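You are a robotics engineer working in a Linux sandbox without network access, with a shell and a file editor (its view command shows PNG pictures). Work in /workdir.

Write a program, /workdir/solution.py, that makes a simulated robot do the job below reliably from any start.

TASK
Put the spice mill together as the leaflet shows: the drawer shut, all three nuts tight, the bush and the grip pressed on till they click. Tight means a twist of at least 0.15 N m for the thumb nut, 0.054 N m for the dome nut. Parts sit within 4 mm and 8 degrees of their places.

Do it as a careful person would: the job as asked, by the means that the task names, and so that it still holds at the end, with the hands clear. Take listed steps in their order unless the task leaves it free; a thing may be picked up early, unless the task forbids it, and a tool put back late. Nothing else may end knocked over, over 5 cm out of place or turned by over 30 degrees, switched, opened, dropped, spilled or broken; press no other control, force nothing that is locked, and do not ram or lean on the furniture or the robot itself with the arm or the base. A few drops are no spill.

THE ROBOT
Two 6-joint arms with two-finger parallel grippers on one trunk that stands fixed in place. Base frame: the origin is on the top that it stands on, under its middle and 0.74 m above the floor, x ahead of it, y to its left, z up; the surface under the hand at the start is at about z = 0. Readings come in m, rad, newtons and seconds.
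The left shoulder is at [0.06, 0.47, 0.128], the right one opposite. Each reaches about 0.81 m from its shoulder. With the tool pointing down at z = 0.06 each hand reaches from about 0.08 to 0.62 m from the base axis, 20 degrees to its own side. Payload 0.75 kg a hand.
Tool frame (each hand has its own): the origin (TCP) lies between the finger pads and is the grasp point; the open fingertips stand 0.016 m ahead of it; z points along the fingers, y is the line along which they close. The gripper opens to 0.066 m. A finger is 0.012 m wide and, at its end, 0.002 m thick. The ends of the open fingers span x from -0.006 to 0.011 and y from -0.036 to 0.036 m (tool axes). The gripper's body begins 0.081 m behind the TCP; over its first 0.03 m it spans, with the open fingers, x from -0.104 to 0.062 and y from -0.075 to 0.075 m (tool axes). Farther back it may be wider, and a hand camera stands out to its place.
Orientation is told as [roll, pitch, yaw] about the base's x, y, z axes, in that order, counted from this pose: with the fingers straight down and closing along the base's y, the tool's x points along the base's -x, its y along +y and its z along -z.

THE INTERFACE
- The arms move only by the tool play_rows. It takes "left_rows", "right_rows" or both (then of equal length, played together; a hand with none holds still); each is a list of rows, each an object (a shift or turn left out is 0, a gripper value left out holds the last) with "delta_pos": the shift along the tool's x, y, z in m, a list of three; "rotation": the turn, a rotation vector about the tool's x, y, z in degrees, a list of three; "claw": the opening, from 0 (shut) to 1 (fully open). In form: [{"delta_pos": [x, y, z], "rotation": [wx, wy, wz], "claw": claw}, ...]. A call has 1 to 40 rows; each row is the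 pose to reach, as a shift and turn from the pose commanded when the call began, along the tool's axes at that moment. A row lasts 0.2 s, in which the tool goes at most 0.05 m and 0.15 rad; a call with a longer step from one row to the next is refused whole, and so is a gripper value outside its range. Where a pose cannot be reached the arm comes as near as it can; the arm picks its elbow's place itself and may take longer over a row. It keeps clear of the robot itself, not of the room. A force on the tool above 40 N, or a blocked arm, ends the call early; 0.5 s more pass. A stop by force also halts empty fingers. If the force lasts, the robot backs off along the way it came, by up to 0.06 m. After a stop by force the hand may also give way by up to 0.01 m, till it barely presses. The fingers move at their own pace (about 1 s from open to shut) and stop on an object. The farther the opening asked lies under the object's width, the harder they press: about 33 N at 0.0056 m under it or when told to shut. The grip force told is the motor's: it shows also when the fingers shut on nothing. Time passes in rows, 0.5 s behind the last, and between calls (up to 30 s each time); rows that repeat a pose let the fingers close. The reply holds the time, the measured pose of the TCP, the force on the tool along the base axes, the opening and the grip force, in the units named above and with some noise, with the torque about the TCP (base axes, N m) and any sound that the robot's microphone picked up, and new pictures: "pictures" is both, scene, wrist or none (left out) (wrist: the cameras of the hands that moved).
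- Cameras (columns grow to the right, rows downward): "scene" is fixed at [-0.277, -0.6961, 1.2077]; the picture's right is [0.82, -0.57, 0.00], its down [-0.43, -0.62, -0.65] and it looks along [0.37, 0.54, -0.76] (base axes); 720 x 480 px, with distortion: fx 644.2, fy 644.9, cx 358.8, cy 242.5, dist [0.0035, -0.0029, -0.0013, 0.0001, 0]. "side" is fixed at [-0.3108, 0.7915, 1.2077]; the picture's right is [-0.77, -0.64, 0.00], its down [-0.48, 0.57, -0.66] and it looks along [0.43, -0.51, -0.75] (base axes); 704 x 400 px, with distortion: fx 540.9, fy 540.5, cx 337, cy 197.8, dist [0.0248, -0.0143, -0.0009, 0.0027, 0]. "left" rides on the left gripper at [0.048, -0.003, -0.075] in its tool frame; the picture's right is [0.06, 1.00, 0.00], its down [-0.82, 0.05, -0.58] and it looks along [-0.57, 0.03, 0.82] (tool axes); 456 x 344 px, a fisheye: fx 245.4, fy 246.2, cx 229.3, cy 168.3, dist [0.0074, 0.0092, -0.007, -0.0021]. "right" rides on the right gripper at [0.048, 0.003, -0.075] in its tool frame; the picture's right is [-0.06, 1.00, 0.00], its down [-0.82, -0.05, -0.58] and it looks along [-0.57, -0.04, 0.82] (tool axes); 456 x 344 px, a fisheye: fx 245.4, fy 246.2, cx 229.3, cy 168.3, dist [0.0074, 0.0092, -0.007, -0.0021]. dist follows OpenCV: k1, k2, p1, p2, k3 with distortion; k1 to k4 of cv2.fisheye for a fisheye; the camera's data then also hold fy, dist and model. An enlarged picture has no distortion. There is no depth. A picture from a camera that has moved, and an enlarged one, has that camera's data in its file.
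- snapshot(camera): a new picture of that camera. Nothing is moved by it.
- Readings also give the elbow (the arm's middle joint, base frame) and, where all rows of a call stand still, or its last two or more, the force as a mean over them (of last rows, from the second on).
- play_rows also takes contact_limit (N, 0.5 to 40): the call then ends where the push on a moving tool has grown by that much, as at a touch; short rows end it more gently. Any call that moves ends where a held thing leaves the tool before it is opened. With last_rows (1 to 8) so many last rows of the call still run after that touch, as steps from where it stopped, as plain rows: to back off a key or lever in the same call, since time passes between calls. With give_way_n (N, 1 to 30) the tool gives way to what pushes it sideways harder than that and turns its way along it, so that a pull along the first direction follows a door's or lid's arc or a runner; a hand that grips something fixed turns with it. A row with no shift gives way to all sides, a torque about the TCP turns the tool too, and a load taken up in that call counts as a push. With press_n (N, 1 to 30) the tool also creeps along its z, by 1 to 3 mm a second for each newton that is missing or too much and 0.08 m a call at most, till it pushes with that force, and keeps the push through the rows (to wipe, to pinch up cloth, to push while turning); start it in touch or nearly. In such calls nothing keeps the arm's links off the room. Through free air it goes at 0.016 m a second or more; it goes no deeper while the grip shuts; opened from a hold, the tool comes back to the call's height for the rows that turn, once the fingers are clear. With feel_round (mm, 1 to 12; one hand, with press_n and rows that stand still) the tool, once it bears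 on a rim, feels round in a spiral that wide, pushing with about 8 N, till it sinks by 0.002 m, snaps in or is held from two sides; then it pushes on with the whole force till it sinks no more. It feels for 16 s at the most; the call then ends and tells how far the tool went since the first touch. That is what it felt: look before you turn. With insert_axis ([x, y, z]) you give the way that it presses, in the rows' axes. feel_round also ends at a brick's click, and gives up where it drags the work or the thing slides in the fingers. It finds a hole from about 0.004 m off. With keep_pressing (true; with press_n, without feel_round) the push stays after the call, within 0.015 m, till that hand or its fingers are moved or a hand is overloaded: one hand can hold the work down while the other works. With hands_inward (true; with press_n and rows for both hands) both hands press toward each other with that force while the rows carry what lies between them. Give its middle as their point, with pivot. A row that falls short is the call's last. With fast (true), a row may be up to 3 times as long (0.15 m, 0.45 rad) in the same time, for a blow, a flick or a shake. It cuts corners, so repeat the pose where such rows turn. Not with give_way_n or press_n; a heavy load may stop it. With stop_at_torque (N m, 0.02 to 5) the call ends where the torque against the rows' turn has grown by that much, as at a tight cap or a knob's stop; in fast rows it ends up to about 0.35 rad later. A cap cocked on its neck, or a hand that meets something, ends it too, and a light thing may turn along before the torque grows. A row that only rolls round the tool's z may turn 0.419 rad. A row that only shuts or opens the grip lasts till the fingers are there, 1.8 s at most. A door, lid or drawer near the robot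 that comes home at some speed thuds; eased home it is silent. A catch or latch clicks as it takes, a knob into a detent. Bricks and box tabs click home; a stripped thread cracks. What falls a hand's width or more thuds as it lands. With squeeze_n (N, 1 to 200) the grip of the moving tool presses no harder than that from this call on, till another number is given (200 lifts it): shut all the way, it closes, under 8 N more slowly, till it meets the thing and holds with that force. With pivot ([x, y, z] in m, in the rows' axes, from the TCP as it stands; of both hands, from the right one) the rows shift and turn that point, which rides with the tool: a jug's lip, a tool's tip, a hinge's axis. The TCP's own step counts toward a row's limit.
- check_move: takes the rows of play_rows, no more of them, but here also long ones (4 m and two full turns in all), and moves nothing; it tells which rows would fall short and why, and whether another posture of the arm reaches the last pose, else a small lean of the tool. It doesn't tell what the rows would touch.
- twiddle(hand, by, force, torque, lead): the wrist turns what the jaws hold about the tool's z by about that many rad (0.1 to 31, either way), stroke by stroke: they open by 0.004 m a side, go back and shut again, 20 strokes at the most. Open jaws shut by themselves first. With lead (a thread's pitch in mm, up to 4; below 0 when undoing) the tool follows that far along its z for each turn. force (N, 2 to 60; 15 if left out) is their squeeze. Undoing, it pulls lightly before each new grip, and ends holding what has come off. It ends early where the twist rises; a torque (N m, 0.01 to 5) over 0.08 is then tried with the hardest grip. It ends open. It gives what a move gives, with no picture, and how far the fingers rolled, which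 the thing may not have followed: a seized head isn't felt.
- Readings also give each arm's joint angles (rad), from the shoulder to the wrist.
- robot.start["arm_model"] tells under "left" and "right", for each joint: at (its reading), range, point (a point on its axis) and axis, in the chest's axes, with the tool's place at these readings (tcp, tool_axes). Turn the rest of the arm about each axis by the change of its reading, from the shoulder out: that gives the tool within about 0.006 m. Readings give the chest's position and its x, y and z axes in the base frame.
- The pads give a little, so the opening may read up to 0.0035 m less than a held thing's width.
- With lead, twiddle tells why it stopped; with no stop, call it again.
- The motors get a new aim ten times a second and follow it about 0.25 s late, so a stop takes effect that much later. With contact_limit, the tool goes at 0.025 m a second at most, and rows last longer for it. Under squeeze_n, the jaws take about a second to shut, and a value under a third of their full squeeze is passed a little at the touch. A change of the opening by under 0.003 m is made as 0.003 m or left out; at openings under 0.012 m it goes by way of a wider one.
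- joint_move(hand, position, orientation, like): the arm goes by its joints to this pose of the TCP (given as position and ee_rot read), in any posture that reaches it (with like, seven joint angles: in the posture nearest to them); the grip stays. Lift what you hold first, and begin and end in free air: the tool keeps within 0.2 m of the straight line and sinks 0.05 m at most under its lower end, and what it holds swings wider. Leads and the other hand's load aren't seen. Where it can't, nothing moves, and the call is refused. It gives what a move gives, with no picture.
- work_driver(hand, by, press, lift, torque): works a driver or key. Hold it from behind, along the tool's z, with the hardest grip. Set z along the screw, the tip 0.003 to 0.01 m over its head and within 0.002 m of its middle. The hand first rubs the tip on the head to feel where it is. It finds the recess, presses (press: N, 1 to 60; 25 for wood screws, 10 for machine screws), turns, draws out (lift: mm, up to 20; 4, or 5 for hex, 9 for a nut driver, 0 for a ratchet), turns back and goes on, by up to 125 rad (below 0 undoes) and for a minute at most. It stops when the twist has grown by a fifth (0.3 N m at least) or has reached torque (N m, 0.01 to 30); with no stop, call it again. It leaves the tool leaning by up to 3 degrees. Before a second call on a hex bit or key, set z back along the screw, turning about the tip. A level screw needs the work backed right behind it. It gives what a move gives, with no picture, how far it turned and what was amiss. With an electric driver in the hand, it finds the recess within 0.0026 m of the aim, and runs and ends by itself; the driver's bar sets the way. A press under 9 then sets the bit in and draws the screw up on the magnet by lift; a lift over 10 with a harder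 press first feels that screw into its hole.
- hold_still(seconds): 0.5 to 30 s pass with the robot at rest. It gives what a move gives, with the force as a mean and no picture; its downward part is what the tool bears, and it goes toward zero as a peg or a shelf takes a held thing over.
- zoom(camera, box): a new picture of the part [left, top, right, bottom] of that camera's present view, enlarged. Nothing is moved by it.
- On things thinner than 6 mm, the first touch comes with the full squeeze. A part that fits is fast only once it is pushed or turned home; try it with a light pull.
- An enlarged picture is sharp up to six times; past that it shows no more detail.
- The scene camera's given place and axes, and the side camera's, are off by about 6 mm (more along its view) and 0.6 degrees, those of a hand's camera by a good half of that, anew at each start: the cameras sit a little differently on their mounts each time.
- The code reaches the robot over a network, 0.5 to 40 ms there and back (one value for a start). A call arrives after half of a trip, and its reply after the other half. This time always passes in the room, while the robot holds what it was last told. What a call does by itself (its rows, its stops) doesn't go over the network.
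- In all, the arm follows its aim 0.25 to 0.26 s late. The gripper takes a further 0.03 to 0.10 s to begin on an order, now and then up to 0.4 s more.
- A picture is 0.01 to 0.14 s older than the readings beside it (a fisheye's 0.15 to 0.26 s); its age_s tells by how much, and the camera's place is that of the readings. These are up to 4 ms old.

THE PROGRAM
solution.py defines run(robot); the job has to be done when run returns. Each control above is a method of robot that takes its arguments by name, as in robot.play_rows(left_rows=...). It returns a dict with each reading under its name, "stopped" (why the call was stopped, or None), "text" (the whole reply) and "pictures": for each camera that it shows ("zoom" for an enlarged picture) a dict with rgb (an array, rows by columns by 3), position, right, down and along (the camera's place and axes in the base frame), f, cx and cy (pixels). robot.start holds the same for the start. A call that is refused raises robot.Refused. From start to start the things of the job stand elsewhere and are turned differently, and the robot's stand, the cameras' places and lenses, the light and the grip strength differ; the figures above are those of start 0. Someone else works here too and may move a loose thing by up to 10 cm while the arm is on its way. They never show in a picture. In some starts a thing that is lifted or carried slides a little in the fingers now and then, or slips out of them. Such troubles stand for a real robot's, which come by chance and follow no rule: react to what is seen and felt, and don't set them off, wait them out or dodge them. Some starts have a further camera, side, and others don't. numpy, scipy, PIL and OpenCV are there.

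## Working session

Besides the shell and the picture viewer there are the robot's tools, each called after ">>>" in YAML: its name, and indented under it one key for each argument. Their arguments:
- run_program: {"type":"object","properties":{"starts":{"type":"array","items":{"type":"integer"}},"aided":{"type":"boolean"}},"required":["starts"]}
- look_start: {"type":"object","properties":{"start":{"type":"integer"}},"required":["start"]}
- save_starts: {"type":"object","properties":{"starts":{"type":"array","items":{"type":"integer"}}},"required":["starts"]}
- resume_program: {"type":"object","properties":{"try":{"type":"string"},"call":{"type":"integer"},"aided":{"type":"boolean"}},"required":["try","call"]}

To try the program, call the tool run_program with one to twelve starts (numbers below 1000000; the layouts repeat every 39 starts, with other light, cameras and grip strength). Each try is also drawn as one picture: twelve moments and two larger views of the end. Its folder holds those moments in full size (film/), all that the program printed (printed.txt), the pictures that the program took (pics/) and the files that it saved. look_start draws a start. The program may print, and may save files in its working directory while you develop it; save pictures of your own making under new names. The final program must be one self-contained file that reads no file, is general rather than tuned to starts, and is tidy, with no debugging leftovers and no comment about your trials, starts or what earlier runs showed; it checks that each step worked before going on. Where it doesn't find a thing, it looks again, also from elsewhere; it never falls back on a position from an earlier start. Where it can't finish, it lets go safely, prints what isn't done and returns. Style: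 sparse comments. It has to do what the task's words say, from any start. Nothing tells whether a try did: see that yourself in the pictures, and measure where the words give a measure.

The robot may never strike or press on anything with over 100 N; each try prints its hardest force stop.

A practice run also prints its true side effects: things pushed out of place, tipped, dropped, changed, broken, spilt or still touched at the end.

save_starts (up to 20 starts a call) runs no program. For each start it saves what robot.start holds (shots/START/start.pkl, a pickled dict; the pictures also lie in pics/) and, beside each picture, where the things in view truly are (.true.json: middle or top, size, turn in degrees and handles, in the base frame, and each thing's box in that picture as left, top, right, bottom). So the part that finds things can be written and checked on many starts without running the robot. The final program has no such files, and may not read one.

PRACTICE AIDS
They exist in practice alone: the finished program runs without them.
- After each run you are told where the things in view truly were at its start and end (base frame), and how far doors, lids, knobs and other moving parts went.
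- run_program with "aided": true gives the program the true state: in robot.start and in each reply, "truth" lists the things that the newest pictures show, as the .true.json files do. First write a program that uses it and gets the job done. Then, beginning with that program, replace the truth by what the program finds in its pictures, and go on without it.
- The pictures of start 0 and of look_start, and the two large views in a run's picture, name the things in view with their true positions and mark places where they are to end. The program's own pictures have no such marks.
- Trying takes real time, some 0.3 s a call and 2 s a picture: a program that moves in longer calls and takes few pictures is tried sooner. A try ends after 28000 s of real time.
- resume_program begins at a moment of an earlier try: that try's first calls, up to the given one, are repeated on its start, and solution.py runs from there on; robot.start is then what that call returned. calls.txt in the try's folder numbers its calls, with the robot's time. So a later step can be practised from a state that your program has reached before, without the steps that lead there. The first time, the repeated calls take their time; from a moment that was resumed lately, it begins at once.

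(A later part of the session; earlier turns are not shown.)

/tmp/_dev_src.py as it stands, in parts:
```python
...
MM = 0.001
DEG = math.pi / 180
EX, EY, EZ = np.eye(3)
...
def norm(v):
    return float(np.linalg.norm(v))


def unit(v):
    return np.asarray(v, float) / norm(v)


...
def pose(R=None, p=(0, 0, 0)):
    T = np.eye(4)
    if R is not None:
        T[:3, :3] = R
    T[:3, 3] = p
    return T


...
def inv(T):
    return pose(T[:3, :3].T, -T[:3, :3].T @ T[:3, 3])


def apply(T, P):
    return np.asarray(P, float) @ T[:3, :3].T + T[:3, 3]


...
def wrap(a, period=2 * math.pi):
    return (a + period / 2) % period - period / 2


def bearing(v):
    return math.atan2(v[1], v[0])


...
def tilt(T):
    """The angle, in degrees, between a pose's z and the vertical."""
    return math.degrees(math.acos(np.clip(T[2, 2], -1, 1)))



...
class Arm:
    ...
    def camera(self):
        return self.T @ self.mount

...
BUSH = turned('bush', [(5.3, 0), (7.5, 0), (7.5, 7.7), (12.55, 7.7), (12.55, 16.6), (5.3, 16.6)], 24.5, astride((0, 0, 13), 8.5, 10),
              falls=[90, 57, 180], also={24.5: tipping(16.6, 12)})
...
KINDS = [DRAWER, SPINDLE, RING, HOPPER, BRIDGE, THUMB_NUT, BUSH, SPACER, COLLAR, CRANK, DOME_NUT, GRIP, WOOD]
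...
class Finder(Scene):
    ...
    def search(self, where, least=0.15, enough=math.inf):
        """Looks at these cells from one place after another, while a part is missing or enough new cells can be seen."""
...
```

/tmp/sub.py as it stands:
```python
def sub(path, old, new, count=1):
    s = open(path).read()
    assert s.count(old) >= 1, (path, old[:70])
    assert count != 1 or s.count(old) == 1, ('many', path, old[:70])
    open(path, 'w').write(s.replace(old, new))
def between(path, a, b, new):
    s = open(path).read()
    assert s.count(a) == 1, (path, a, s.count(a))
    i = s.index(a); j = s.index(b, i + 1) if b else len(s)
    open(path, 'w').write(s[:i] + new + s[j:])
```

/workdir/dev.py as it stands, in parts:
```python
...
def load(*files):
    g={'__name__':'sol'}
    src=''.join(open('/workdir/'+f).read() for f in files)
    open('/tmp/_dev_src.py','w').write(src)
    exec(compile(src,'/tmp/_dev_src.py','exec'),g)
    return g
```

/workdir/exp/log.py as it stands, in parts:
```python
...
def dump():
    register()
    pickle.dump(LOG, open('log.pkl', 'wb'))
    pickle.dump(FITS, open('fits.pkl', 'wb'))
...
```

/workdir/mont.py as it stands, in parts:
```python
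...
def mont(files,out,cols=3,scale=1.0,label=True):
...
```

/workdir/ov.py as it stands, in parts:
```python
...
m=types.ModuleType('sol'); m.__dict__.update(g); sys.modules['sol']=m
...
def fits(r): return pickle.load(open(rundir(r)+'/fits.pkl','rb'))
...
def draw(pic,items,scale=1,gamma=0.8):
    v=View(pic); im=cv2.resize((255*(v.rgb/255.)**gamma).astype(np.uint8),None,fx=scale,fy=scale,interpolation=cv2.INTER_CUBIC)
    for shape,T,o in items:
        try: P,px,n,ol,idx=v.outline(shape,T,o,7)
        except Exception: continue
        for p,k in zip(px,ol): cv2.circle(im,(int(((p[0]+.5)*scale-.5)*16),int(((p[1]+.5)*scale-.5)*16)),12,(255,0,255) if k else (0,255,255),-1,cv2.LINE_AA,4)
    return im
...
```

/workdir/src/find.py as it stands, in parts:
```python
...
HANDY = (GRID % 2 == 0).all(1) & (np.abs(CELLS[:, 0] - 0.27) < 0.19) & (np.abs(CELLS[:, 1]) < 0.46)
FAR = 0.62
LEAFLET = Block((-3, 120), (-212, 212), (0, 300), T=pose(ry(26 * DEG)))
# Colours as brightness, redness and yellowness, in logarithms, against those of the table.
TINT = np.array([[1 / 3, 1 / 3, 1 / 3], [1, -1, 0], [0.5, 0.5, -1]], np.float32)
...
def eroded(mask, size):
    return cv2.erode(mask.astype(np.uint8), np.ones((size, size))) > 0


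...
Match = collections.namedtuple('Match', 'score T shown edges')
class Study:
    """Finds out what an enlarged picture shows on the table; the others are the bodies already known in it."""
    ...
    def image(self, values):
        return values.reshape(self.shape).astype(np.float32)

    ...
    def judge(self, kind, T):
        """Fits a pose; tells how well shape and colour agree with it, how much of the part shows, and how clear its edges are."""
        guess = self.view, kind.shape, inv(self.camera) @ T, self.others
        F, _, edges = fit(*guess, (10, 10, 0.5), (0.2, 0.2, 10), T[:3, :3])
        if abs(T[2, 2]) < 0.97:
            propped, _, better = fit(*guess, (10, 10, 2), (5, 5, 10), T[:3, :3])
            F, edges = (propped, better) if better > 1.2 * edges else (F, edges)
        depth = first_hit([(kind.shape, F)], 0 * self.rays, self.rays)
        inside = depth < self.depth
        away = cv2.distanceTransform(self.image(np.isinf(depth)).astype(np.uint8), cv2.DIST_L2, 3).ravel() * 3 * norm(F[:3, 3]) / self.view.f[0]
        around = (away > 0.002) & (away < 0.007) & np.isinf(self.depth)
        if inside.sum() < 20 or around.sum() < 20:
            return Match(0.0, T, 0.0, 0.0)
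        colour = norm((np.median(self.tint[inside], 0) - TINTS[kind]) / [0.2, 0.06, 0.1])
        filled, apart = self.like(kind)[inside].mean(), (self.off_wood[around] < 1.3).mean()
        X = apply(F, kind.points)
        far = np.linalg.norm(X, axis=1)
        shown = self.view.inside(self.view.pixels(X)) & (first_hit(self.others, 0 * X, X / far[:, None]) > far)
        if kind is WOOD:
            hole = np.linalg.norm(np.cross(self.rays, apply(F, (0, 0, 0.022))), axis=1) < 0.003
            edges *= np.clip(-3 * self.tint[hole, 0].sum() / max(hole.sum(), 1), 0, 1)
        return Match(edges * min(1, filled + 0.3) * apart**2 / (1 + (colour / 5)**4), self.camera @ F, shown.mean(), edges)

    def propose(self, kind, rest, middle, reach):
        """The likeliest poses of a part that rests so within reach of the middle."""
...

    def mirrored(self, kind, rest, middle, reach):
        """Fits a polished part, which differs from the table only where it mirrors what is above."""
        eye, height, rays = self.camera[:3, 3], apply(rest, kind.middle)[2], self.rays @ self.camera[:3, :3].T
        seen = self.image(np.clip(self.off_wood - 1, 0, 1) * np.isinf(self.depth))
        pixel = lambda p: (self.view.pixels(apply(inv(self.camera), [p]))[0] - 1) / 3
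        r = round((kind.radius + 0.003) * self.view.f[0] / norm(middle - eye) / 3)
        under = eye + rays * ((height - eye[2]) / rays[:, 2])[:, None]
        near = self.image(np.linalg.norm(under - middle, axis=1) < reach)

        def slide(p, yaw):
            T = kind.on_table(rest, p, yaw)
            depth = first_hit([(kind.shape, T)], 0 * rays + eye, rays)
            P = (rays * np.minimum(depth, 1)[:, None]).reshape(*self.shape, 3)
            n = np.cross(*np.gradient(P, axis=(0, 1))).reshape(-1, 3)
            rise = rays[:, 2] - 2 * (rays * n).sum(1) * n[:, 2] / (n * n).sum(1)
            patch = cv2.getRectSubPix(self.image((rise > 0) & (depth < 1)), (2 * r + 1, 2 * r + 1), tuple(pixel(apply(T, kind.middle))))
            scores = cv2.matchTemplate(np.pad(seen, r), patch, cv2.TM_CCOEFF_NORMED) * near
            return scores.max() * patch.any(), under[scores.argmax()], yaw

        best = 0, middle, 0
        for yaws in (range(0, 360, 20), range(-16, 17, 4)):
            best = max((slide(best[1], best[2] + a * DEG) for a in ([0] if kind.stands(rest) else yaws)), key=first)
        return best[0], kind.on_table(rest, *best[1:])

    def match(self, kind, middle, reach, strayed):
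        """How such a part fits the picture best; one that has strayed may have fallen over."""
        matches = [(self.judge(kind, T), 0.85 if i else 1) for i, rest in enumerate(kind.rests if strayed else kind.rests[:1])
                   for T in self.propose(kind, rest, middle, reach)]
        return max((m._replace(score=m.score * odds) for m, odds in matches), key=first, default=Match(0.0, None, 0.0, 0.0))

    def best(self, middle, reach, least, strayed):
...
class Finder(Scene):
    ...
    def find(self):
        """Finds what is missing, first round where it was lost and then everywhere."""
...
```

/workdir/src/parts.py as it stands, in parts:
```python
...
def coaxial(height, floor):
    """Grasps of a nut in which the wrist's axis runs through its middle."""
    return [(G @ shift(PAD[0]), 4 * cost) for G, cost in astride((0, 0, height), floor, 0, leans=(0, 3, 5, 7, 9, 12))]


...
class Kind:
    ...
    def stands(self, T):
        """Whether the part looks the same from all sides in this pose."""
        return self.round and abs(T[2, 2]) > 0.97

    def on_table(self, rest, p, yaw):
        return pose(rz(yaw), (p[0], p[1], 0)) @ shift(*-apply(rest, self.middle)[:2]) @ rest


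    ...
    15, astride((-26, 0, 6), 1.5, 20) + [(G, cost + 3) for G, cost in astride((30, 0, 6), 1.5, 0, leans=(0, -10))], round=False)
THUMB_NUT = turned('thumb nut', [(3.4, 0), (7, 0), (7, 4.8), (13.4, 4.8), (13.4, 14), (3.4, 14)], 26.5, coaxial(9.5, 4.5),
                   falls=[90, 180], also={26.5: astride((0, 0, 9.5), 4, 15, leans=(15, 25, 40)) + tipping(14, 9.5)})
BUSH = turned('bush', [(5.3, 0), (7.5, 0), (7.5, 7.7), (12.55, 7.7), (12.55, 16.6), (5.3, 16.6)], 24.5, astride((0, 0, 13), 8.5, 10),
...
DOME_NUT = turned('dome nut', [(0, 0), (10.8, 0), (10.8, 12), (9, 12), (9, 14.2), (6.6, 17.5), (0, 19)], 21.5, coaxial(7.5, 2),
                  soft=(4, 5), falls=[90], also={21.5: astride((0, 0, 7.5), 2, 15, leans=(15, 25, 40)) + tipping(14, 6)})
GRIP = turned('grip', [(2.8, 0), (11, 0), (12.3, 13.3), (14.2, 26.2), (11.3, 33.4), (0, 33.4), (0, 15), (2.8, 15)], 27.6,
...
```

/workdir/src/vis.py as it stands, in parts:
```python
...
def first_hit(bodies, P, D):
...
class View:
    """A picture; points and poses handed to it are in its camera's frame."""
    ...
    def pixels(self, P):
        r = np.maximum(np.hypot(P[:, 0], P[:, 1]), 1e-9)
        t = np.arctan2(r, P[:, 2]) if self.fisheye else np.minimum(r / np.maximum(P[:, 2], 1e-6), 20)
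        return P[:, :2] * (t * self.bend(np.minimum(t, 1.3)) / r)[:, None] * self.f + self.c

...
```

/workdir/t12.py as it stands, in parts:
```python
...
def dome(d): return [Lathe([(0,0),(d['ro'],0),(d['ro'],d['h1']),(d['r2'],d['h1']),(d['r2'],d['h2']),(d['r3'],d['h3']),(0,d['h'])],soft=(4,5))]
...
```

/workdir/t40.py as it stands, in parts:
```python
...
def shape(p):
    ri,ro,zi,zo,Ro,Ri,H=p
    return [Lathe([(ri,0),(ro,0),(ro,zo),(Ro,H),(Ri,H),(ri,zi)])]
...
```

View /workdir/v/a.png

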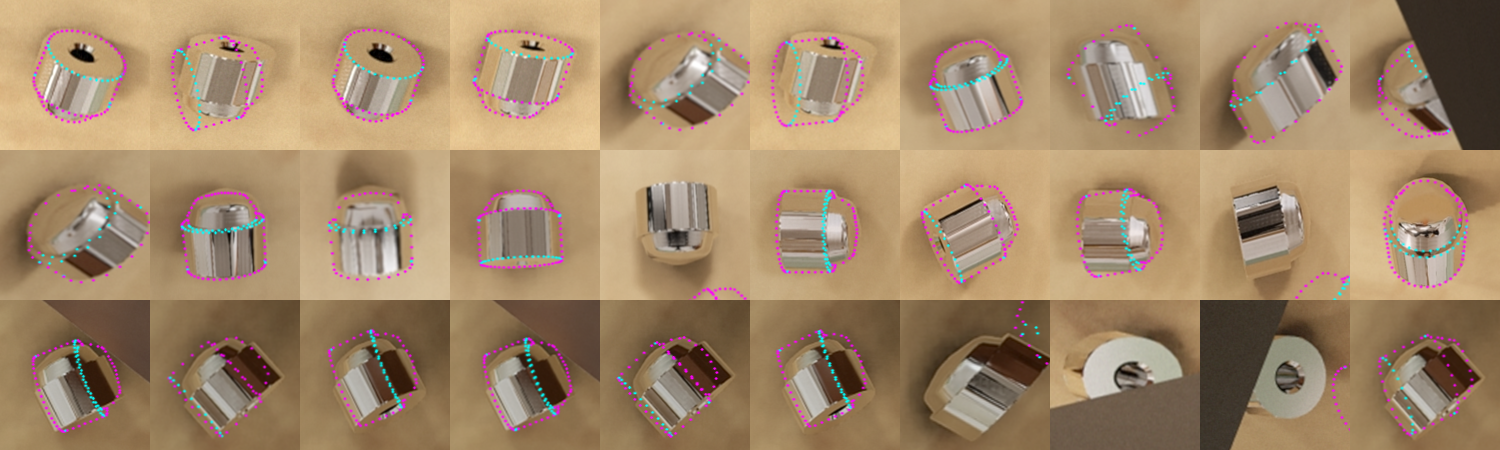

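```bash
cd /workdir && export OMP_NUM_THREADS=1 && python3 - <<'EOF'
from ov import *
F=fits('038_start70')
for n in (790,926,1322):
    f=[f for k,f in F.items() if k[0]==n][0]
    print([t for t in f[0]['truth'] if t['name']=='dome nut'])
# stable rests of each turned part's hull
for kind in KINDS:
    if kind.round:
        pr=kind.shape[0].pr*1000
        # centre of mass
        zs=np.linspace(pr[:,1].min(),pr[:,1].max(),200); rs=np.linspace(0,pr[:,0].max(),100)
        Z,R=np.meshgrid(zs,rs); ins=np.array([cv2.pointPolygonTest(pr.astype(np.float32),(float(r),float(z)),False)>=0 for r,z in zip(R.ravel(),Z.ravel())])
        zc=(Z.ravel()*R.ravel()*ins).sum()/(R.ravel()*ins).sum()
        a=np.radians(np.arange(0,180.1,0.5)); h=(pr[:,0][:,None]*np.sin(a)-(pr[:,1][:,None]-zc)*np.cos(a)).max(0)
        mins=[i for i in range(len(a)) if (i==0 or h[i]<h[i-1]) and (i==len(a)-1 or h[i]<h[i+1])]
        print(kind.name,'com %.1f'%zc,[(round(math.degrees(a[i]),1),round(h[i],1)) for i in mins],'have',[round(tilt(r)) for r in kind.rests])
EOF
```

```text
[{'name': 'dome nut', 'centre': [0.437, -0.106, 0.01], 'size': [0.022, 0.021, 0.019], 'yaw': 41.0, 'tilt': 121, 'foot_top_z': [-0.006, 0.027]}]
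[{'name': 'dome nut', 'centre': [0.437, -0.106, 0.01], 'size': [0.022, 0.021, 0.019], 'yaw': 41.0, 'tilt': 121, 'foot_top_z': [-0.006, 0.027]}]
[{'name': 'dome nut', 'centre': [0.437, -0.106, 0.01], 'size': [0.022, 0.021, 0.019], 'yaw': 41.0, 'tilt': 121, 'foot_top_z': [-0.006, 0.027]}]
spindle com 51.9 [(0.0, np.float64(51.9)), (95.5, np.float64(11.8)), (180.0, np.float64(85.1))] have [96]
ring com 9.4 [(0.0, np.float64(9.4)), (90.0, np.float64(23.0)), (180.0, np.float64(9.4))] have [0, 90]
hopper com 19.3 [(0.0, np.float64(19.3)), (69.5, np.float64(31.3)), (180.0, np.float64(15.9))] have [0, 70, 180]
thumb nut com 8.7 [(0.0, np.float64(8.7)), (90.0, np.float64(13.4)), (180.0, np.float64(5.3))] have [0, 90, 180]
bush com 10.8 [(0.0, np.float64(10.8)), (57.0, np.float64(12.2)), (90.0, np.float64(12.6)), (180.0, np.float64(5.8))] have [0, 90, 57, 180]
spacer com 5.5 [(0.0, np.float64(5.5)), (90.0, np.float64(10.0)), (180.0, np.float64(5.5))] have [0, 90]
collar com 4.3 [(0.0, np.float64(4.3)), (90.0, np.float64(20.0)), (180.0, np.float64(4.3))] have [0, 90]
dome nut com 7.9 [(0.0, np.float64(7.9)), (90.0, np.float64(10.8)), (127.5, np.float64(11.1)), (167.5, np.float64(10.8))] have [0, 90]
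grip com 17.9 [(0.0, np.float64(17.9)), (83.0, np.float64(13.1)), (180.0, np.float64(15.5))] have [84, 0, 180]
```

```bash
cd /workdir && export OMP_NUM_THREADS=1 && cat > /tmp/e.py <<'EOF'
exec(open('/tmp/sub.py').read())
p='/workdir/src/find.py'
s=open(p).read()
a=s.index('    def mirrored'); b=s.index('    def match(')
s=s[:a]+'''    def mirrored(self, kind, rest, middle, reach):
        """Fits a polished, fluted part: it differs from the table only where it mirrors what is above, in stripes along its axis."""
        eye, height, rays = self.camera[:3, 3], apply(rest, kind.middle)[2], self.rays @ self.camera[:3, :3].T
        under = eye + rays * ((height - eye[2]) / rays[:, 2])[:, None]
        near = self.image(np.linalg.norm(under - middle, axis=1) < reach)
        size = 2 * round((kind.radius + 0.003) * self.view.f[0] / norm(middle - eye) / 3) + 1
        window = cv2.getStructuringElement(cv2.MORPH_ELLIPSE, (size, size)).astype(np.float32)
        total = lambda image, kernel: cv2.filter2D(image, -1, kernel, borderType=cv2.BORDER_CONSTANT)
        seen = self.image(np.clip(self.off_wood - 1, 0, 1) * np.isinf(self.depth))
        slope = np.stack(np.gradient(self.image(self.tint[:, 0]))[::-1], 2) * eroded(seen > 0.5, 3)[..., None]

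        def slide(p, yaw):
            T = kind.on_table(rest, p, yaw)
            depth = first_hit([(kind.shape, T)], 0 * rays + eye, rays)
            n = np.cross(*np.gradient((rays * np.minimum(depth, 1)[:, None]).reshape(*self.shape, 3), axis=(0, 1))).reshape(-1, 3)
            rise = rays[:, 2] - 2 * (rays * n).sum(1) * n[:, 2] / (n * n).sum(1)
            a, b = (self.view.pixels(apply(inv(self.camera) @ T, [kind.middle, kind.middle + MM * EZ])) - 1) / 3
            patch = cv2.getRectSubPix(self.image((rise > 0) & (depth < 1)), (size, size), tuple(a))
            overlap = 2 * total(seen, patch) / (total(seen, window) + patch.sum() + 1) * near
            lengthwise, any_way = (total(self.image(e), patch).ravel()[overlap.argmax()] for e in ((slope @ unit(b - a))**2, (slope**2).sum(2)))
            return overlap.max() * (1 - 0.5 * (lengthwise + 0.01) / (any_way + 0.02)), under[overlap.argmax()], yaw

        best = 0, middle, 0
        for yaws in (range(0, 360, 20), range(-16, 17, 4)):
            best = max((slide(best[1], best[2] + a * DEG) for a in ([0] if kind.stands(rest) else yaws)), key=first)
        return best[0], kind.on_table(rest, *best[1:])

'''+s[b:]
open(p,'w').write(s)
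p='/workdir/src/parts.py'
sub(p,"soft=(4, 5), falls=[90], also={21.5","soft=(4, 5), falls=[90, 121], also={21.5")
sub(p,"[(3.4, 0), (7, 0), (7, 4.8), (13.4, 4.8), (13.4, 14), (3.4, 14)], 26.5, coaxial(9.5, 4.5),\n                   falls","[(4.3, 0), (8.7, 0), (8.7, 4.8), (13.4, 4.8), (13.4, 14), (3.4, 14), (3.4, 1)], 26.5, coaxial(9.5, 4.5),\n                   soft=(6,), falls")
EOF
python3 /tmp/e.py; cat > t76.py <<'EOF'
from ov import *
import time
D=pickle.load(open('/tmp/dome.pkl','rb'))
F=fits('038_start70')
for n in (790,799,817,824,833,853,872,926,937,956):
    f=[f for k,f in F.items() if k[0]==n][0]; D.append(('70',n,f[0],inv(f[3][1][1]),f[3],np.array([.102,-.006,.01]),41))
ims=[]
for run,n,pic,cam,o,c,yaw in D:
    v=View(pic); st=Study(v,cam,o); t=time.time()
    R=[st.mirrored(DOME_NUT,r,c+[.004,-.003,0],0.03) for r in DOME_NUT.rests]; T1=max(R,key=first)[1]
    print(n,' '.join('%.2f'%r[0] for r in R),((apply(T1,DOME_NUT.middle)-c)*1000)[:2].round(1),'%.0f'%math.degrees(wrap(bearing(T1[:3,2])-yaw*DEG)),end=' | ' if len(ims)%3<2 else '\n')
    X=apply(inv(cam),c[None]); sc=75/(20*v.f[0]/X[0,2]/1000)
    ims.append(cv2.getRectSubPix(draw(pic,[(DOME_NUT.shape,inv(cam)@T1,o)],sc),(150,150),tuple((v.pixels(X)[0]+.5)*sc)))
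print(time.time()-t)
mont(ims,'v/a.png',10,1,False)
EOF
python3 t76.py; sed -n 34,62p src/vis.py | grep -n soft
```

```text
885 0.66 0.81 0.76 [ 0.9 -2.2] 88 | 900 0.50 0.75 0.67 [-1.1 -2. ] 88 | 911 0.67 0.81 0.75 [ 0.7 -1.9] 92
926 0.49 0.76 0.67 [-0.8 -1.1] 88 | 938 0.67 0.76 0.72 [-0.5  0.8] 92 | 966 0.49 0.77 0.68 [-1.2 -1.5] 84
993 0.62 0.85 0.73 [1.1 1.1] 88 | 1007 0.51 0.78 0.67 [-0.9  3.4] -60 | 1019 0.49 0.89 0.82 [-0.9  1.1] 88
1057 0.50 0.54 0.55 [4.3 2.5] 148 | 1062 0.67 0.77 0.72 [-0.3  0.3] 84 | 1065 0.63 0.84 0.71 [0.4 1.4] 92
1084 0.65 0.79 0.68 [-1.3  1.1] 90 | 1087 0.58 0.83 0.75 [-0.7  1.3] 90 | 1090 0.58 0.79 0.65 [1.  0.4] 82
367 0.45 0.78 0.69 [ 1.9 -0. ] -88 | 382 0.46 0.83 0.70 [0.4 0.1] -84 | 391 0.50 0.70 0.61 [2.6 0.6] -88
452 0.49 0.80 0.63 [-0.6 -0.6] -84 | 455 0.52 0.64 0.62 [ 1.  -5.6] 4 | 790 0.65 0.73 0.75 [2.  1.8] -145
799 0.64 0.70 0.69 [ 1.  -1.7] -149 | 817 0.56 0.69 0.71 [1.  0.5] -145 | 824 0.66 0.73 0.76 [1.4 1.6] -145
833 0.68 0.72 0.70 [ 1.5 -2.3] -145 | 853 0.55 0.68 0.68 [1.4 2.3] 27 | 872 0.65 0.76 0.77 [3.  8.5] 47
926 0.59 0.71 0.65 [-0.4 14.4] 27 | 937 0.46 0.58 0.70 [ 5.2 -0.6] -105 | 956 0.69 0.73 0.70 [ 1.1 -2.1] -149
1.207620620727539
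21:                out.append(rows[outline] if i in self.soft else rows)
```

View /workdir/v/a.png

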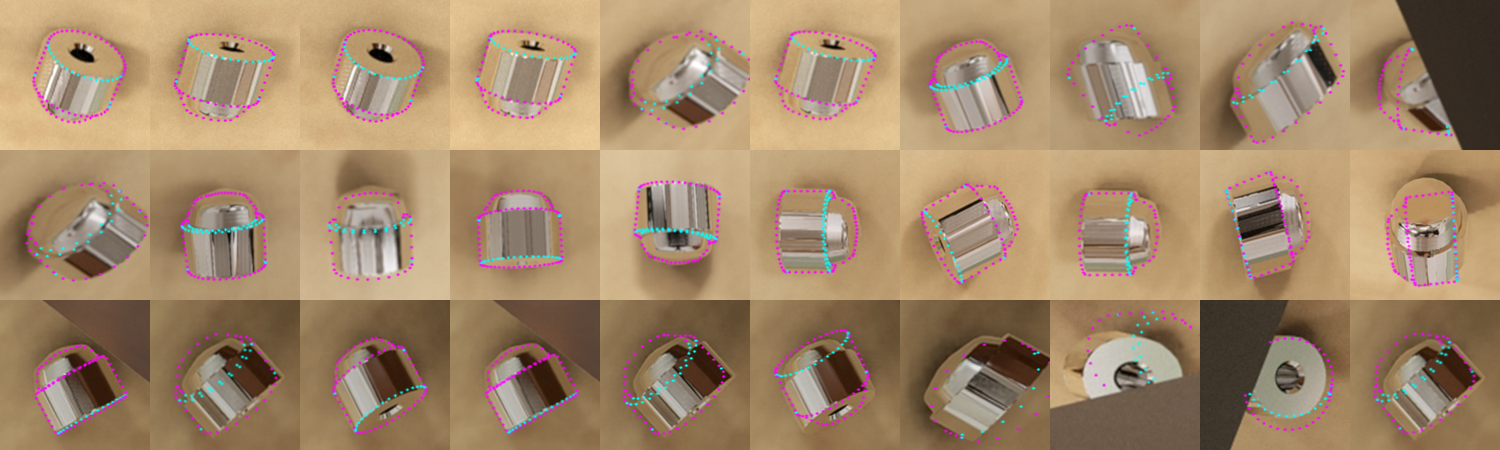

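```bash
cd /workdir && export OMP_NUM_THREADS=1 && cat > /tmp/e.py <<'EOF'
exec(open('/tmp/sub.py').read())
p='/workdir/src/find.py'
s=open(p).read()
a=s.index('        def slide(p, yaw):\n            T = kind.on_table(rest, p, yaw)\n            depth'); b=s.index('        best = 0, middle, 0')
s=s[:a]+'''        def slide(p, yaw):
            T = kind.on_table(rest, p, yaw)
            depth = first_hit([(kind.shape, T)], 0 * rays + eye, rays)
            P = eye + rays * np.minimum(depth, 1)[:, None]
            n = np.cross(*np.gradient(P.reshape(*self.shape, 3), axis=(0, 1))).reshape(-1, 3)
            sky = (rays[:, 2] * (n * n).sum(1) > 2 * (rays * n).sum(1) * n[:, 2]) & (depth < 1)
            a, b = (self.view.pixels(apply(inv(self.camera) @ T, [kind.middle, kind.middle + MM * EZ])) - 1) / 3
            flank = np.abs(apply(inv(T), P)[:, 2] - 0.006) < 0.0045
            patch, flutes = (cv2.getRectSubPix(self.image(m), (size, size), tuple(a)) for m in (sky, sky & flank))
            overlap = 2 * total(seen, patch) / (total(seen, window) + patch.sum() + 1) * near
            lengthwise, any_way = (total(self.image(e), flutes).ravel()[overlap.argmax()] for e in ((slope @ unit(b - a))**2, (slope**2).sum(2)))
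            return overlap.max() * (1 - 0.5 * (lengthwise + 0.01) / (any_way + 0.02)), under[overlap.argmax()], yaw

'''+s[b:]
open(p,'w').write(s)
EOF
python3 /tmp/e.py; python3 t76.py; cat > t77.py <<'EOF'
from ov import *
# standing dome nuts and other blobs
out=[]
for run in sorted(glob.glob('runs/03[78]_start*')):
    run=run[5:]; F=fits(run); L=open('runs/'+run+'/trace.txt').read().splitlines()
    ns=[(int(l.split()[0]),'stand') for l in L if ('sight dome nut' in l and float(l.split()[-1])<5) or ('blob' in l and 'dome nut' in l and int(l.split()[0])<250)]
    ns=[ns[0],ns[-1]] if ns else []
    unk=[(int(l.split()[0]),'unknown',l) for l in L if 'blob' in l and l.rstrip().endswith(']') and l.count('[')==1]
    other=[(int(l.split()[0]),'other',l) for l in L if 'blob' in l and any(k in l for k in ('spacer','bush','thumb'))][:1]
    for n,tag,*l in ns+unk[:1]+unk[len(unk)//2:][:1]+other:
        fs=[f for k,f in F.items() if k[0]==n]
        if not fs: continue
        f=fs[0]; cam=inv(f[3][1][1])
        if tag=='stand':
            f=[f for f in fs if hasattr(f[1][0],'pr') and abs(f[1][0].pr[:,0].max()-0.0108)<1e-5][0]; c=apply(cam@f[2],DOME_NUT.middle)
        else: c=np.r_[np.array(l[0].split('[')[1].split(']')[0].split(),float)/1000,0.01]
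        out.append((run,n,tag,f[0],cam,f[3],c))
pickle.dump(out,open('/tmp/dome2.pkl','wb'))
EOF
python3 t77.py; cat > t78.py <<'EOF'
from ov import *
D=pickle.load(open('/tmp/dome2.pkl','rb')); res=collections.defaultdict(list)
for run,n,tag,pic,cam,o,c in D:
    st=Study(View(pic),cam,o)
    R=[st.mirrored(DOME_NUT,r,c,0.03)[0] for r in DOME_NUT.rests]
    res[tag].append('%d/%d'%(100*R[0],100*max(R[1:])))
for k,v in res.items(): print(k,' '.join(v))
EOF
python3 t78.py
```

```text
885 0.59 0.82 0.77 [ 0.9 -2.2] 88 | 900 0.56 0.78 0.71 [-1.1 -2. ] 88 | 911 0.59 0.81 0.77 [ 0.7 -1.9] 92
926 0.56 0.78 0.71 [-1.4 -1.9] 84 | 938 0.61 0.90 0.72 [-0.5  0.8] 88 | 966 0.57 0.79 0.72 [-1.2 -1.5] 88
993 0.58 0.88 0.74 [1.1 1.1] 88 | 1007 0.57 0.79 0.69 [-0.6  4.1] -68 | 1019 0.62 0.94 0.85 [-0.3  0.4] 92
1057 0.41 0.55 0.55 [4.3 2.5] 148 | 1062 0.61 0.90 0.73 [0.4 1.1] 92 | 1065 0.54 0.89 0.72 [-0.3  1.4] 88
1084 0.56 0.86 0.69 [-1.3  1.1] 90 | 1087 0.57 0.89 0.76 [-0.7  1.3] 90 | 1090 0.55 0.90 0.72 [0.4 1.1] 90
367 0.55 0.85 0.65 [ 1.9 -0. ] -88 | 382 0.58 0.85 0.70 [0.4 0.1] -84 | 391 0.54 0.81 0.65 [2.6 0.6] -92
452 0.55 0.83 0.64 [-0.6 -0.6] -84 | 455 0.58 0.89 0.64 [ 0.4 -0.4] -92 | 790 0.57 0.79 0.76 [ 0.8 -2.1] -153
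799 0.52 0.73 0.70 [ 1.  -1.7] -149 | 817 0.48 0.71 0.71 [ 0.3 -1.2] -145 | 824 0.58 0.80 0.77 [ 0.2 -2.3] -153
833 0.54 0.74 0.70 [ 1.5 -2.3] -145 | 853 0.47 0.70 0.70 [1.3 0.2] -145 | 872 0.60 0.84 0.77 [ 1.9 -2.3] -141
926 0.58 0.71 0.67 [-2.4 15.4] 55 | 937 0.49 0.62 0.67 [8.3 1.6] -77 | 956 0.53 0.75 0.70 [ 1.1 -2.1] -149
0.6752114295959473
stand 56/70 63/62 58/60 61/63 60/69 64/63 53/60 61/60 63/75 63/61 59/62 62/61 56/62 60/60 62/65 63/63 57/62 61/65 60/62 62/65 62/74 56/64 59/61 61/67 57/61 59/62 63/66 60/64 61/64 61/62 52/56 52/56 60/64 60/64 53/62 61/62 61/64 60/61 62/65 63/65 59/67 61/66 60/72 61/63 55/62 59/57 62/65 61/67
unknown 43/57 23/38 41/68 0/0 44/58 5/14 65/89 4/8 37/58 3/6 6/11 1/3 48/79 4/11 3/5 0/0 0/9 0/1 41/61 3/6 21/23 6/12 45/59 0/0 53/81 5/22 70/99 0/0 11/17 63/78 58/82 53/70 0/1 0/0 43/61 0/0 50/78 0/0 46/62 5/10 6/9 1/1 36/70 0/2 38/65 35/41 48/65 60/79
other 47/69 53/74 60/87 53/71 41/60 55/78 63/99 50/71 51/81 52/69 51/70 52/64 52/69 50/66 44/68 42/62 63/96 46/62 43/66 28/34 58/83 52/74 42/65 49/61
```

```bash
cd /workdir && export OMP_NUM_THREADS=1 && cat > /tmp/e.py <<'EOF'
exec(open('/tmp/sub.py').read())
p='/workdir/src/find.py'
sub(p,"""            return overlap.max() * (1 - 0.5 * (lengthwise + 0.01) / (any_way + 0.02)), under[overlap.argmax()], yaw
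""","""            stripes = (any_way - lengthwise) / (any_way + STRIPE * flutes.sum() + 0.01)
            return overlap.max() * max(stripes, 0)**0.5, under[overlap.argmax()], yaw
""")
sub(p,"total(seen, patch) / (total(seen, window) + patch.sum() + 1) * near","total(seen, patch * window) / (total(seen, window) + patch.sum() + 1) * near")
sub(p,"FAR = 0.62\n","FAR = 0.62\nSTRIPE = 0.001\n")
EOF
python3 /tmp/e.py; python3 t76.py; python3 t78.py
```

```text
885 0.00 0.80 0.74 [ 0.9 -2.2] 88 | 900 0.00 0.71 0.65 [-1.1 -2. ] 88 | 911 0.00 0.78 0.74 [ 0.7 -1.9] 92
926 0.00 0.71 0.66 [-1.4 -1.9] 84 | 938 0.00 0.82 0.70 [-0.5  0.8] 88 | 966 0.00 0.72 0.66 [-1.2 -1.5] 88
993 0.00 0.85 0.72 [1.1 1.1] 88 | 1007 0.00 0.68 0.64 [0.7 0.5] 100 | 1019 0.00 0.88 0.81 [-0.9  1.1] 92
1057 0.00 0.54 0.53 [2.5 1.1] 84 | 1062 0.00 0.82 0.70 [0.4 1.1] 92 | 1065 0.00 0.87 0.71 [-0.3  1.4] 88
1084 0.00 0.84 0.68 [-1.3  1.1] 90 | 1087 0.00 0.81 0.70 [-0.7  1.3] 90 | 1090 0.00 0.88 0.71 [0.4 1.1] 90
367 0.00 0.81 0.61 [ 1.9 -0. ] -88 | 382 0.00 0.81 0.67 [0.4 0.1] -84 | 391 0.00 0.73 0.48 [2.6 0.6] -92
452 0.00 0.82 0.64 [-0.6 -0.6] -84 | 455 0.00 0.77 0.60 [ 0.4 -0.4] -92 | 790 0.00 0.75 0.73 [-0.3 -2.2] -157
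799 0.00 0.70 0.67 [-0.2 -1.4] -145 | 817 0.00 0.67 0.68 [1.  0.5] -145 | 824 0.00 0.76 0.74 [ 0.2 -2.3] -153
833 0.00 0.72 0.69 [ 1.5 -2.3] -145 | 853 0.00 0.65 0.67 [1.3 0.2] -145 | 872 0.00 0.76 0.74 [ 1.9 -2.3] -141
926 0.00 0.64 0.64 [-0.  12.2] 15 | 937 0.00 0.61 0.55 [1. 5.] 151 | 956 0.00 0.73 0.69 [ 1.1 -2.1] -149
0.7418389320373535
stand 0/59 0/60 0/52 0/61 0/62 0/61 0/53 0/58 0/70 0/58 0/56 0/59 0/58 0/59 0/58 0/61 0/56 0/64 0/57 0/61 0/64 0/62 0/53 0/66 0/53 0/60 0/59 0/63 0/61 0/59 0/51 0/51 0/58 0/58 0/60 0/60 0/60 0/59 0/59 0/63 0/60 0/65 0/65 0/61 0/58 0/54 0/60 0/66
unknown 0/56 0/12 0/62 0/0 0/53 0/0 0/64 0/0 0/57 0/0 0/0 0/0 0/62 0/0 0/0 0/0 0/1 0/0 0/58 0/0 0/0 0/0 0/53 0/0 0/62 0/4 0/56 0/0 0/0 0/38 0/68 0/60 0/0 0/0 0/54 0/0 0/69 0/0 0/60 0/0 0/0 0/0 0/32 0/0 0/60 0/0 0/41 0/73
other 0/63 0/72 0/83 0/68 0/58 0/75 0/83 0/65 0/67 0/63 0/63 0/62 0/62 0/63 0/66 0/59 0/87 0/61 0/63 0/10 0/82 0/71 0/62 0/57
```

```bash
cd /workdir && export OMP_NUM_THREADS=1 && cat > /tmp/e.py <<'EOF'
exec(open('/tmp/sub.py').read())
p='/workdir/src/find.py'
sub(p,"STRIPE = 0.001\n","")
sub(p,"(any_way + STRIPE * flutes.sum() + 0.01)","(any_way + 0.001 * flutes.sum() + 0.01)")
sub(p,'''        """Fits a pose; tells how well shape and colour agree with it, how much of the part shows, and how clear its edges are."""
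        guess = self.view, kind.shape, inv(self.camera) @ T, self.others
''','''        """Fits a pose that rests on the table, and rates it."""
        if kind is DOME_NUT and not kind.stands(T):
            return self.mirrored(kind, T, apply(T, kind.middle), 0.008)
        guess = self.view, kind.shape, inv(self.camera) @ T, self.others
''')
sub(p,'''            F, edges = (propped, better) if better > 1.2 * edges else (F, edges)
''','''            F, edges = (propped, better) if better > 1.2 * edges else (F, edges)
        return self.rate(kind, F, edges)

    def rate(self, kind, F, edges):
        """How well edges and colour agree with a pose in the camera's frame, and how much of the part shows."""
''')
sub(p,"            return Match(0.0, T, 0.0, 0.0)\n        colour","            return Match(0.0, self.camera @ F, 0.0, 0.0)\n        colour")
sub(p,'''        best = 0, middle, 0
        for yaws in (range(0, 360, 20), range(-16, 17, 4)):
            best = max((slide(best[1], best[2] + a * DEG) for a in ([0] if kind.stands(rest) else yaws)), key=first)
        return best[0], kind.on_table(rest, *best[1:])
''','''        score, p, yaw = 0, middle, 0
        for yaws in (range(0, 360, 20), range(-16, 17, 4)):
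            score, p, yaw = max([slide(p, yaw + a * DEG) for a in yaws], key=first)
        return self.rate(kind, inv(self.camera) @ kind.on_table(rest, p, yaw), 0.4 * score**2)
''')
sub(p,'''        matches = [(self.judge(kind, T), 0.85 if i else 1) for i, rest in enumerate(kind.rests if strayed else kind.rests[:1])
                   for T in self.propose(kind, rest, middle, reach)]
        return max((m._replace(score=m.score * odds) for m, odds in matches), key=first, default=Match(0.0, None, 0.0, 0.0))
''','''        matches = [Match(0.0, None, 0.0, 0.0)]
        for rest in kind.rests if strayed else kind.rests[:1]:
            if kind is DOME_NUT and not kind.stands(rest):
                matches.append(self.mirrored(kind, rest, middle, reach))
            else:
                matches += [self.judge(kind, T) for T in self.propose(kind, rest, middle, reach)]
        return max(matches, key=first)
''')
sub(p,'''        return Match(edges * min(1, filled + 0.3) * apart**2 / (1 + (colour / 5)**4), self.camera @ F, shown.mean(), edges)
''','''        T = self.camera @ F
        return Match(kind.odds(T) * edges * min(1, filled + 0.3) * apart**2 / (1 + (colour / 5)**4), T, shown.mean(), edges)
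''')
p='/workdir/src/parts.py'
sub(p,'''    def on_table(self''','''    def odds(self, T):
        """The weight of a fit in this pose. An upturned thumb nut shows more edges, but faint ones."""
        return 1 if abs(tilt(T) - tilt(self.rests[0])) < 30 else 1.3 if self is THUMB_NUT and tilt(T) > 150 else 0.85

    def on_table(self''')
EOF
python3 /tmp/e.py; cat > t78.py <<'EOF'
from ov import *
D=[(r,n,'lying',pic,cam,o,c) for r,n,pic,cam,o,c,yaw in pickle.load(open('/tmp/dome.pkl','rb'))]
F=fits('038_start70')
for n in (790,799,817,824,833,853,872,926,937,956):
    f=[f for k,f in F.items() if k[0]==n][0]; D.append(('70',n,'121',f[0],inv(f[3][1][1]),f[3],np.array([.102,-.006,.01])))
D+=pickle.load(open('/tmp/dome2.pkl','rb')); res=collections.defaultdict(list)
for run,n,tag,pic,cam,o,c in D:
    st=Study(View(pic),cam,o)
    R=[st.match(DOME_NUT,c,0.03,False).score]+[st.mirrored(DOME_NUT,r,c,0.03).score for r in DOME_NUT.rests[1:]]
    res[tag].append('%d/%d'%(100*R[0],100*max(R[1:])))
for k,v in res.items(): print(k,' '.join(v))
EOF
python3 t78.py
```

```text
lying 7/16 7/15 8/15 9/15 9/17 10/15 8/22 6/13 6/22 1/5 10/17 10/24 11/23 9/22 7/23 8/19 8/20 10/15 8/18 10/15
121 5/10 5/10 6/8 6/11 9/11 4/7 2/12 1/5 4/5 8/11
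stand 15/7 29/10 18/7 33/11 18/11 35/10 28/7 20/8 25/12 26/9 34/10 24/9 19/9 27/9 23/10 26/9 28/9 32/12 23/9 7/9 26/10 30/9 21/7 38/12 29/7 25/8 24/9 36/11 22/11 23/10 19/6 19/6 33/11 33/11 17/7 36/10 21/9 28/9 25/8 13/8 36/11 35/12 32/12 30/10 31/8 22/7 38/12 13/12
unknown 0/1 0/0 0/0 0/0 0/0 1/0 0/0 1/0 0/0 1/0 0/0 0/0 0/0 0/0 1/0 0/0 0/0 0/0 1/5 0/0 0/0 0/0 0/0 0/0 1/0 0/0 0/1 2/0 2/0 1/0 0/0 3/4 2/0 1/0 0/0 1/0 0/0 0/0 3/2 13/0 1/0 0/0 0/0 0/0 4/6 1/0 5/3 0/2
other 0/0 2/2 5/4 1/2 0/0 7/13 0/2 1/2 0/0 3/2 3/3 0/1 3/2 0/2 1/1 1/0 0/1 6/7 0/0 2/0 2/3 6/4 1/0 3/2
```

```bash
cd /workdir && export OMP_NUM_THREADS=1 && sed -i 's/0.4 \* score\*\*2/0.52 * score**2/' src/find.py && cat > t79.py <<'EOF'
from ov import *
def test(run,n,kind):
    F=FF.setdefault(run,None) or fits(run); FF[run]=F
    R=kind.shape[0].pr[:,0].max()
    f=[f for k,f in F.items() if k[0]==n and hasattr(f[1][0],'pr') and abs(f[1][0].pr[:,0].max()-R)<1e-5][0]
    cam=inv(f[3][1][1]); c=apply(cam@f[2],kind.middle); st=Study(View(f[0]),cam,f[3])
    return '/'.join('%d'%(100*max([st.judge(kind,T).score for T in st.propose(kind,r,c,0.02)] or [0])) for r in (kind.rests[0],kind.rests[-1]))
FF={}
print('flipped nut',[test('038_start56',n,THUMB_NUT) for n in (531,540,543)])
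print('flipped bush',[test(r,n,BUSH) for r,n in (('034_start46',260),('034_start46',263),('034_start58',241),('034_start58',244))])
for kind in (THUMB_NUT,BUSH):
    out=[]
    for run in sorted(glob.glob('runs/037_start*')):
        L=open(run+'/trace.txt').read().splitlines()
        ns=[int(l.split()[0]) for l in L if 'sight '+kind.name in l and float(l.split()[-1])<5][:1]+[int(l.split()[0]) for l in L if 'blob' in l and kind.name in l][:1]
        out+=[test(run[5:],n,kind) for n in ns]; FF.clear()
    print(kind.name,' '.join(out))
EOF
python3 t79.py
```

```text
flipped nut ['34/35', '43/46', '41/58']
flipped bush ['30/27', '8/9', '30/35', '18/38']
thumb nut 41/11 44/16 35/11 43/26 48/11 45/30 40/12 37/27 42/14 44/23 37/11 39/26 44/11 50/36 41/11 42/24 41/8 24/10 44/10 43/36 41/5 45/26 35/8 48/36
bush 35/5 41/4 35/9 51/4 44/7 44/7 37/6 38/3 33/8 43/6 46/5 38/11 20/9 53/7 32/7 48/15 44/7 42/20 14/8 43/18 52/7 43/5 23/4 42/13
```

```bash
cd /workdir && cat > t80.py <<'EOF'
import glob,re,collections,numpy as np
res=collections.defaultdict(list)
for d in sorted(glob.glob('runs/03[578]_start*')):
    L=open(d+'/trace.txt').read().splitlines(); step=None; last=None
    for l in L:
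        m=re.search(r'== \d+ (\w+)',l)
        if m: step=m.group(1); last=None
        if ' feed ' in l: last=np.array(l.split('[')[1].split(']')[0].split(),float)
        if 'TROUBLE' in l: last=None
        if 'mine' in l and last is not None:
            mine=np.array(l.split('[')[1].split(']')[0].split(),float)
            if mine[2]>60: res[step].append((last[2],np.hypot(*last[:2]),d[-3:].strip('t')))
for k,v in res.items():
    z=sorted(x[0] for x in v); r=sorted(x[1:] for x in v)
    print(k,len(v),'z',z[:3],z[len(z)//2],z[-4:],'side',' '.join('%.1f(%s)'%x for x in r[-4:]))
EOF
python3 t80.py | sed 's/np.float64//g'; awk '/== 4 /{f=1} /== 5 /{f=0} f' runs/038_start65/trace.txt | grep -v -E "settle" | cut -c1-140 | head -24
```

```text
spindle 36 z [(-7.96), (-3.23), (-0.82)] 1.22 [(3.7), (3.95), (4.67), (4.89)] side 1.9(85) 2.2(54) 2.3(51) 12.6(62)
ring 33 z [(-1.63), (-1.11), (-0.86)] -0.14 [(0.32), (0.56), (0.63), (0.77)] side 2.4(96) 2.6(103) 2.8(53) 5.2(42)
hopper 33 z [(-1.88), (-1.48), (-1.26)] 0.2 [(0.74), (0.79), (0.85), (1.13)] side 3.0(53) 3.5(88) 3.7(92) 3.8(66)
bridge 33 z [(-0.79), (-0.68), (-0.6)] 0.06 [(0.53), (0.64), (0.87), (1.25)] side 1.3(115) 1.4(102) 1.5(64) 1.6(96)
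bush 32 z [(-0.17), (0.24), (0.3)] 0.7 [(1.9), (1.94), (2.38), (2.61)] side 2.3(66) 2.4(111) 2.5(65) 2.6(51)
spacer 32 z [(0.24), (0.26), (0.27)] 0.92 [(1.59), (1.69), (1.83), (2.04)] side 1.4(66) 1.8(72) 2.1(51) 2.6(88)
collar 32 z [(-0.28), (0.21), (0.48)] 1.33 [(1.9), (1.93), (1.94), (3.02)] side 1.1(87) 1.1(49) 1.6(88) 2.2(77)
crank 32 z [(-0.1), (-0.06), (-0.04)] 0.58 [(1.29), (1.31), (1.42), (1.82)] side 1.5(51) 1.6(53) 1.7(88) 2.2(49)
grip 30 z [(-1.97), (-1.75), (-1.48)] -0.39 [(0.36), (0.36), (0.41), (0.44)] side 1.5(79) 1.6(116) 1.8(88) 1.8(85)
305 == 4 spindle t 428.10
305   plan spindle 7.6s right final 3.34 [-291.45  229.68] [0. 0.] lean [56, 40]
309   sight spindle 0.26 0.38 [-0.89  1.08 -3.27] 98.21
309   plan spindle 7.3s right final 3.70 [-293.21  230.06] [0. 0.] lean [58, 40]
312   sight spindle 0.19 0.30 [-0.48  0.77  0.02] 98.20
325   hold? 0.11 0.18 [0.19 0.16 1.87 0.07 6.   0.06]
327   hold?? 0.18 0.21 [-0.36  0.18 -0.03  0.13  5.25  0.1 ]
327   hold 0.18 open 8.80 [-7.74 -0.02 -1.32  0.02  5.55  0.  ]
329   frame 0.41 [-0.86 -0.39  0.03] [ 0.01 -0.03  0.09]
330   enter [-0.85 -0.39 73.03]
343   feed 3 left 1.59 [-1.55 -1.16 -6.41 -0.37  0.76 -0.11] F [1.2 5.3 4.1]
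345   feed 2 left 15.78 [-3.09 -1.22 10.77 -0.96  1.84 -0.02] F [1.  4.3 9.3]
347   feed 1 left 15.54 [-4.03 -1.28 10.54 -1.3   2.49  0.09] F [ 1.8  2.6 12.2]
349   feed 1 left 15.52 [-5.74 -1.46 10.51 -1.73  3.4   0.26] F [ 0.9  2.5 14.4]
350 TROUBLE the spindle does not go home
359   feed 1 left -0.04 [-1.03  0.75  0.11  0.56 -0.04 -0.03] F [-2.2 -1.5  1.1]
364   TRUE grinding spindle [-243. -253.   10.] 92.00 96 [-0.015, 0.035] 
364        mine [-246.72 -249.12    9.51]
364   plan spindle 10.3s right final 1.79 [-314.84 -249.8 ] [0. 0.] lean [46, 50]
367   sight spindle 0.31 0.31 [ 0.1  -5.23 -4.53] 99.04
367   plan spindle 7.2s right final 2.94 [-314.2  -257.88] [0. 0.] lean [49, 50]
370   sight spindle 0.36 0.36 [5.49 0.58 4.49] 96.00
370   plan spindle 8.0s right final 1.85 [-309.09 -259.02] [0. 0.] lean [46, 50]
373   sight spindle 0.33 0.33 [ 0.97  0.29 -0.02] 96.00
```

```bash
cd /workdir && awk '$1>=896 && $1<=918' runs/038_start67/trace.txt | cut -c1-150; grep -E "^ *90[6-9][ .:]" runs/038_start67/calls.txt | cut -c1-200; echo; awk '$1>=270 && $1<=300' runs/038_start71/trace.txt | cut -c1-150;  grep -E "^ *(28[6-9]|29[01])[ .:]" runs/038_start71/calls.txt | cut -c1-200; grep -n -A14 "^def restore" exp/log.py
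```

```text
907   settle True 14 [-1.07 -0.95  0.45] -> [ 0.39 -0.41  0.36 -0.37 -0.15  1.28]
909 STOP play_rows stopped in row 4 (left hand): the force on the tool passed its limit at 52 N (the readings are from after the stop); the commanded 
913   hold? 0.26 0.27 [ 0.12 -0.02 -0.11 -0.08  5.57  0.01]
913   hold 0.26 open 20.00 [ 0.12  0.07  0.08 -0.13  0.39 -0.  ]
915   tip 0.33 [  0.3   -0.32 193.  ] 62 [62.0]
918   settle True 1 [0.18 5.04 6.42] -> [ 0.24  0.34 -0.41  0.06 -0.33 -0.05]
906 1179.3 s play_rows
907 1180.2 s play_rows
908 1181.2 s play_rows
909 1182.5 s play_rows

280   feed 15 left 2.45 [ 1.55 -1.45 -4.03  0.81  1.26 -1.63] F [-11.9  11.3  -2.1]
285   TRUE mill drawer [-22.  -1.  33.] -90.00 0 [0.012, 0.054] 
285        mine [-19.26  -2.57  28.32]
288   drawer 0.39 [-2.05 -0.7   0.62 -0.01 -0.25  0.13] -0.50
288 == 4 spindle t 350.30
288   plan spindle 7.8s left relay 7.44 [ 46.7  118.47] [-194.78  -70.47] lean [32, 29]
289 STOP play_rows stopped in row 8 (left hand): the force on the tool passed its limit at 49 N (the readings are from after the stop); the commanded 
291 STOP play_rows stopped in row 6 (left hand): the force on the tool passed its limit at 40 N (the readings are from after the stop); the commanded 
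295   sight spindle 0.30 0.30 [-0.6   1.91 -0.17] 96.04
297   settle True 0 [ 0.06 -1.17  0.17] -> [ 0.06 -1.17  0.17 -0.1   0.1   0.26]
286 349.3 s play_rows
287 350.3 s hold_still
288 350.4 s zoom
289 360.5 s play_rows
290 361.2 s joint_move
291 363.2 s play_rows
78:def restore(path):
79-    register()
80-    n, blob = pickle.load(open(path, 'rb'))
81-    ROBOT[0].n = n
82-    job = Up(io.BytesIO(blob)).load()
83-    return job
84-def dump():
85-    register()
86-    pickle.dump(LOG, open('log.pkl', 'wb'))
87-    pickle.dump(FITS, open('fits.pkl', 'wb'))
88-TRUE_NAMES = {'mill drawer': (DRAWER, -0.0288), 'grinding spindle': (SPINDLE, 0), 'grinding ring': (RING, 0), 'brass hopper': (HOPPER, 0), 'mill bridge': (BRIDGE, 0),
89-              'thumb nut': (THUMB_NUT, 0), 'nylon bush': (BUSH, 0), 'spacer': (SPACER, 0), 'notched collar': (COLLAR, 0), 'mill crank': (CRANK, -0.039),
90-              'dome nut': (DOME_NUT, 0), 'crank grip': (GRIP, 0), 'spindle block': (WOOD, 0)}
```

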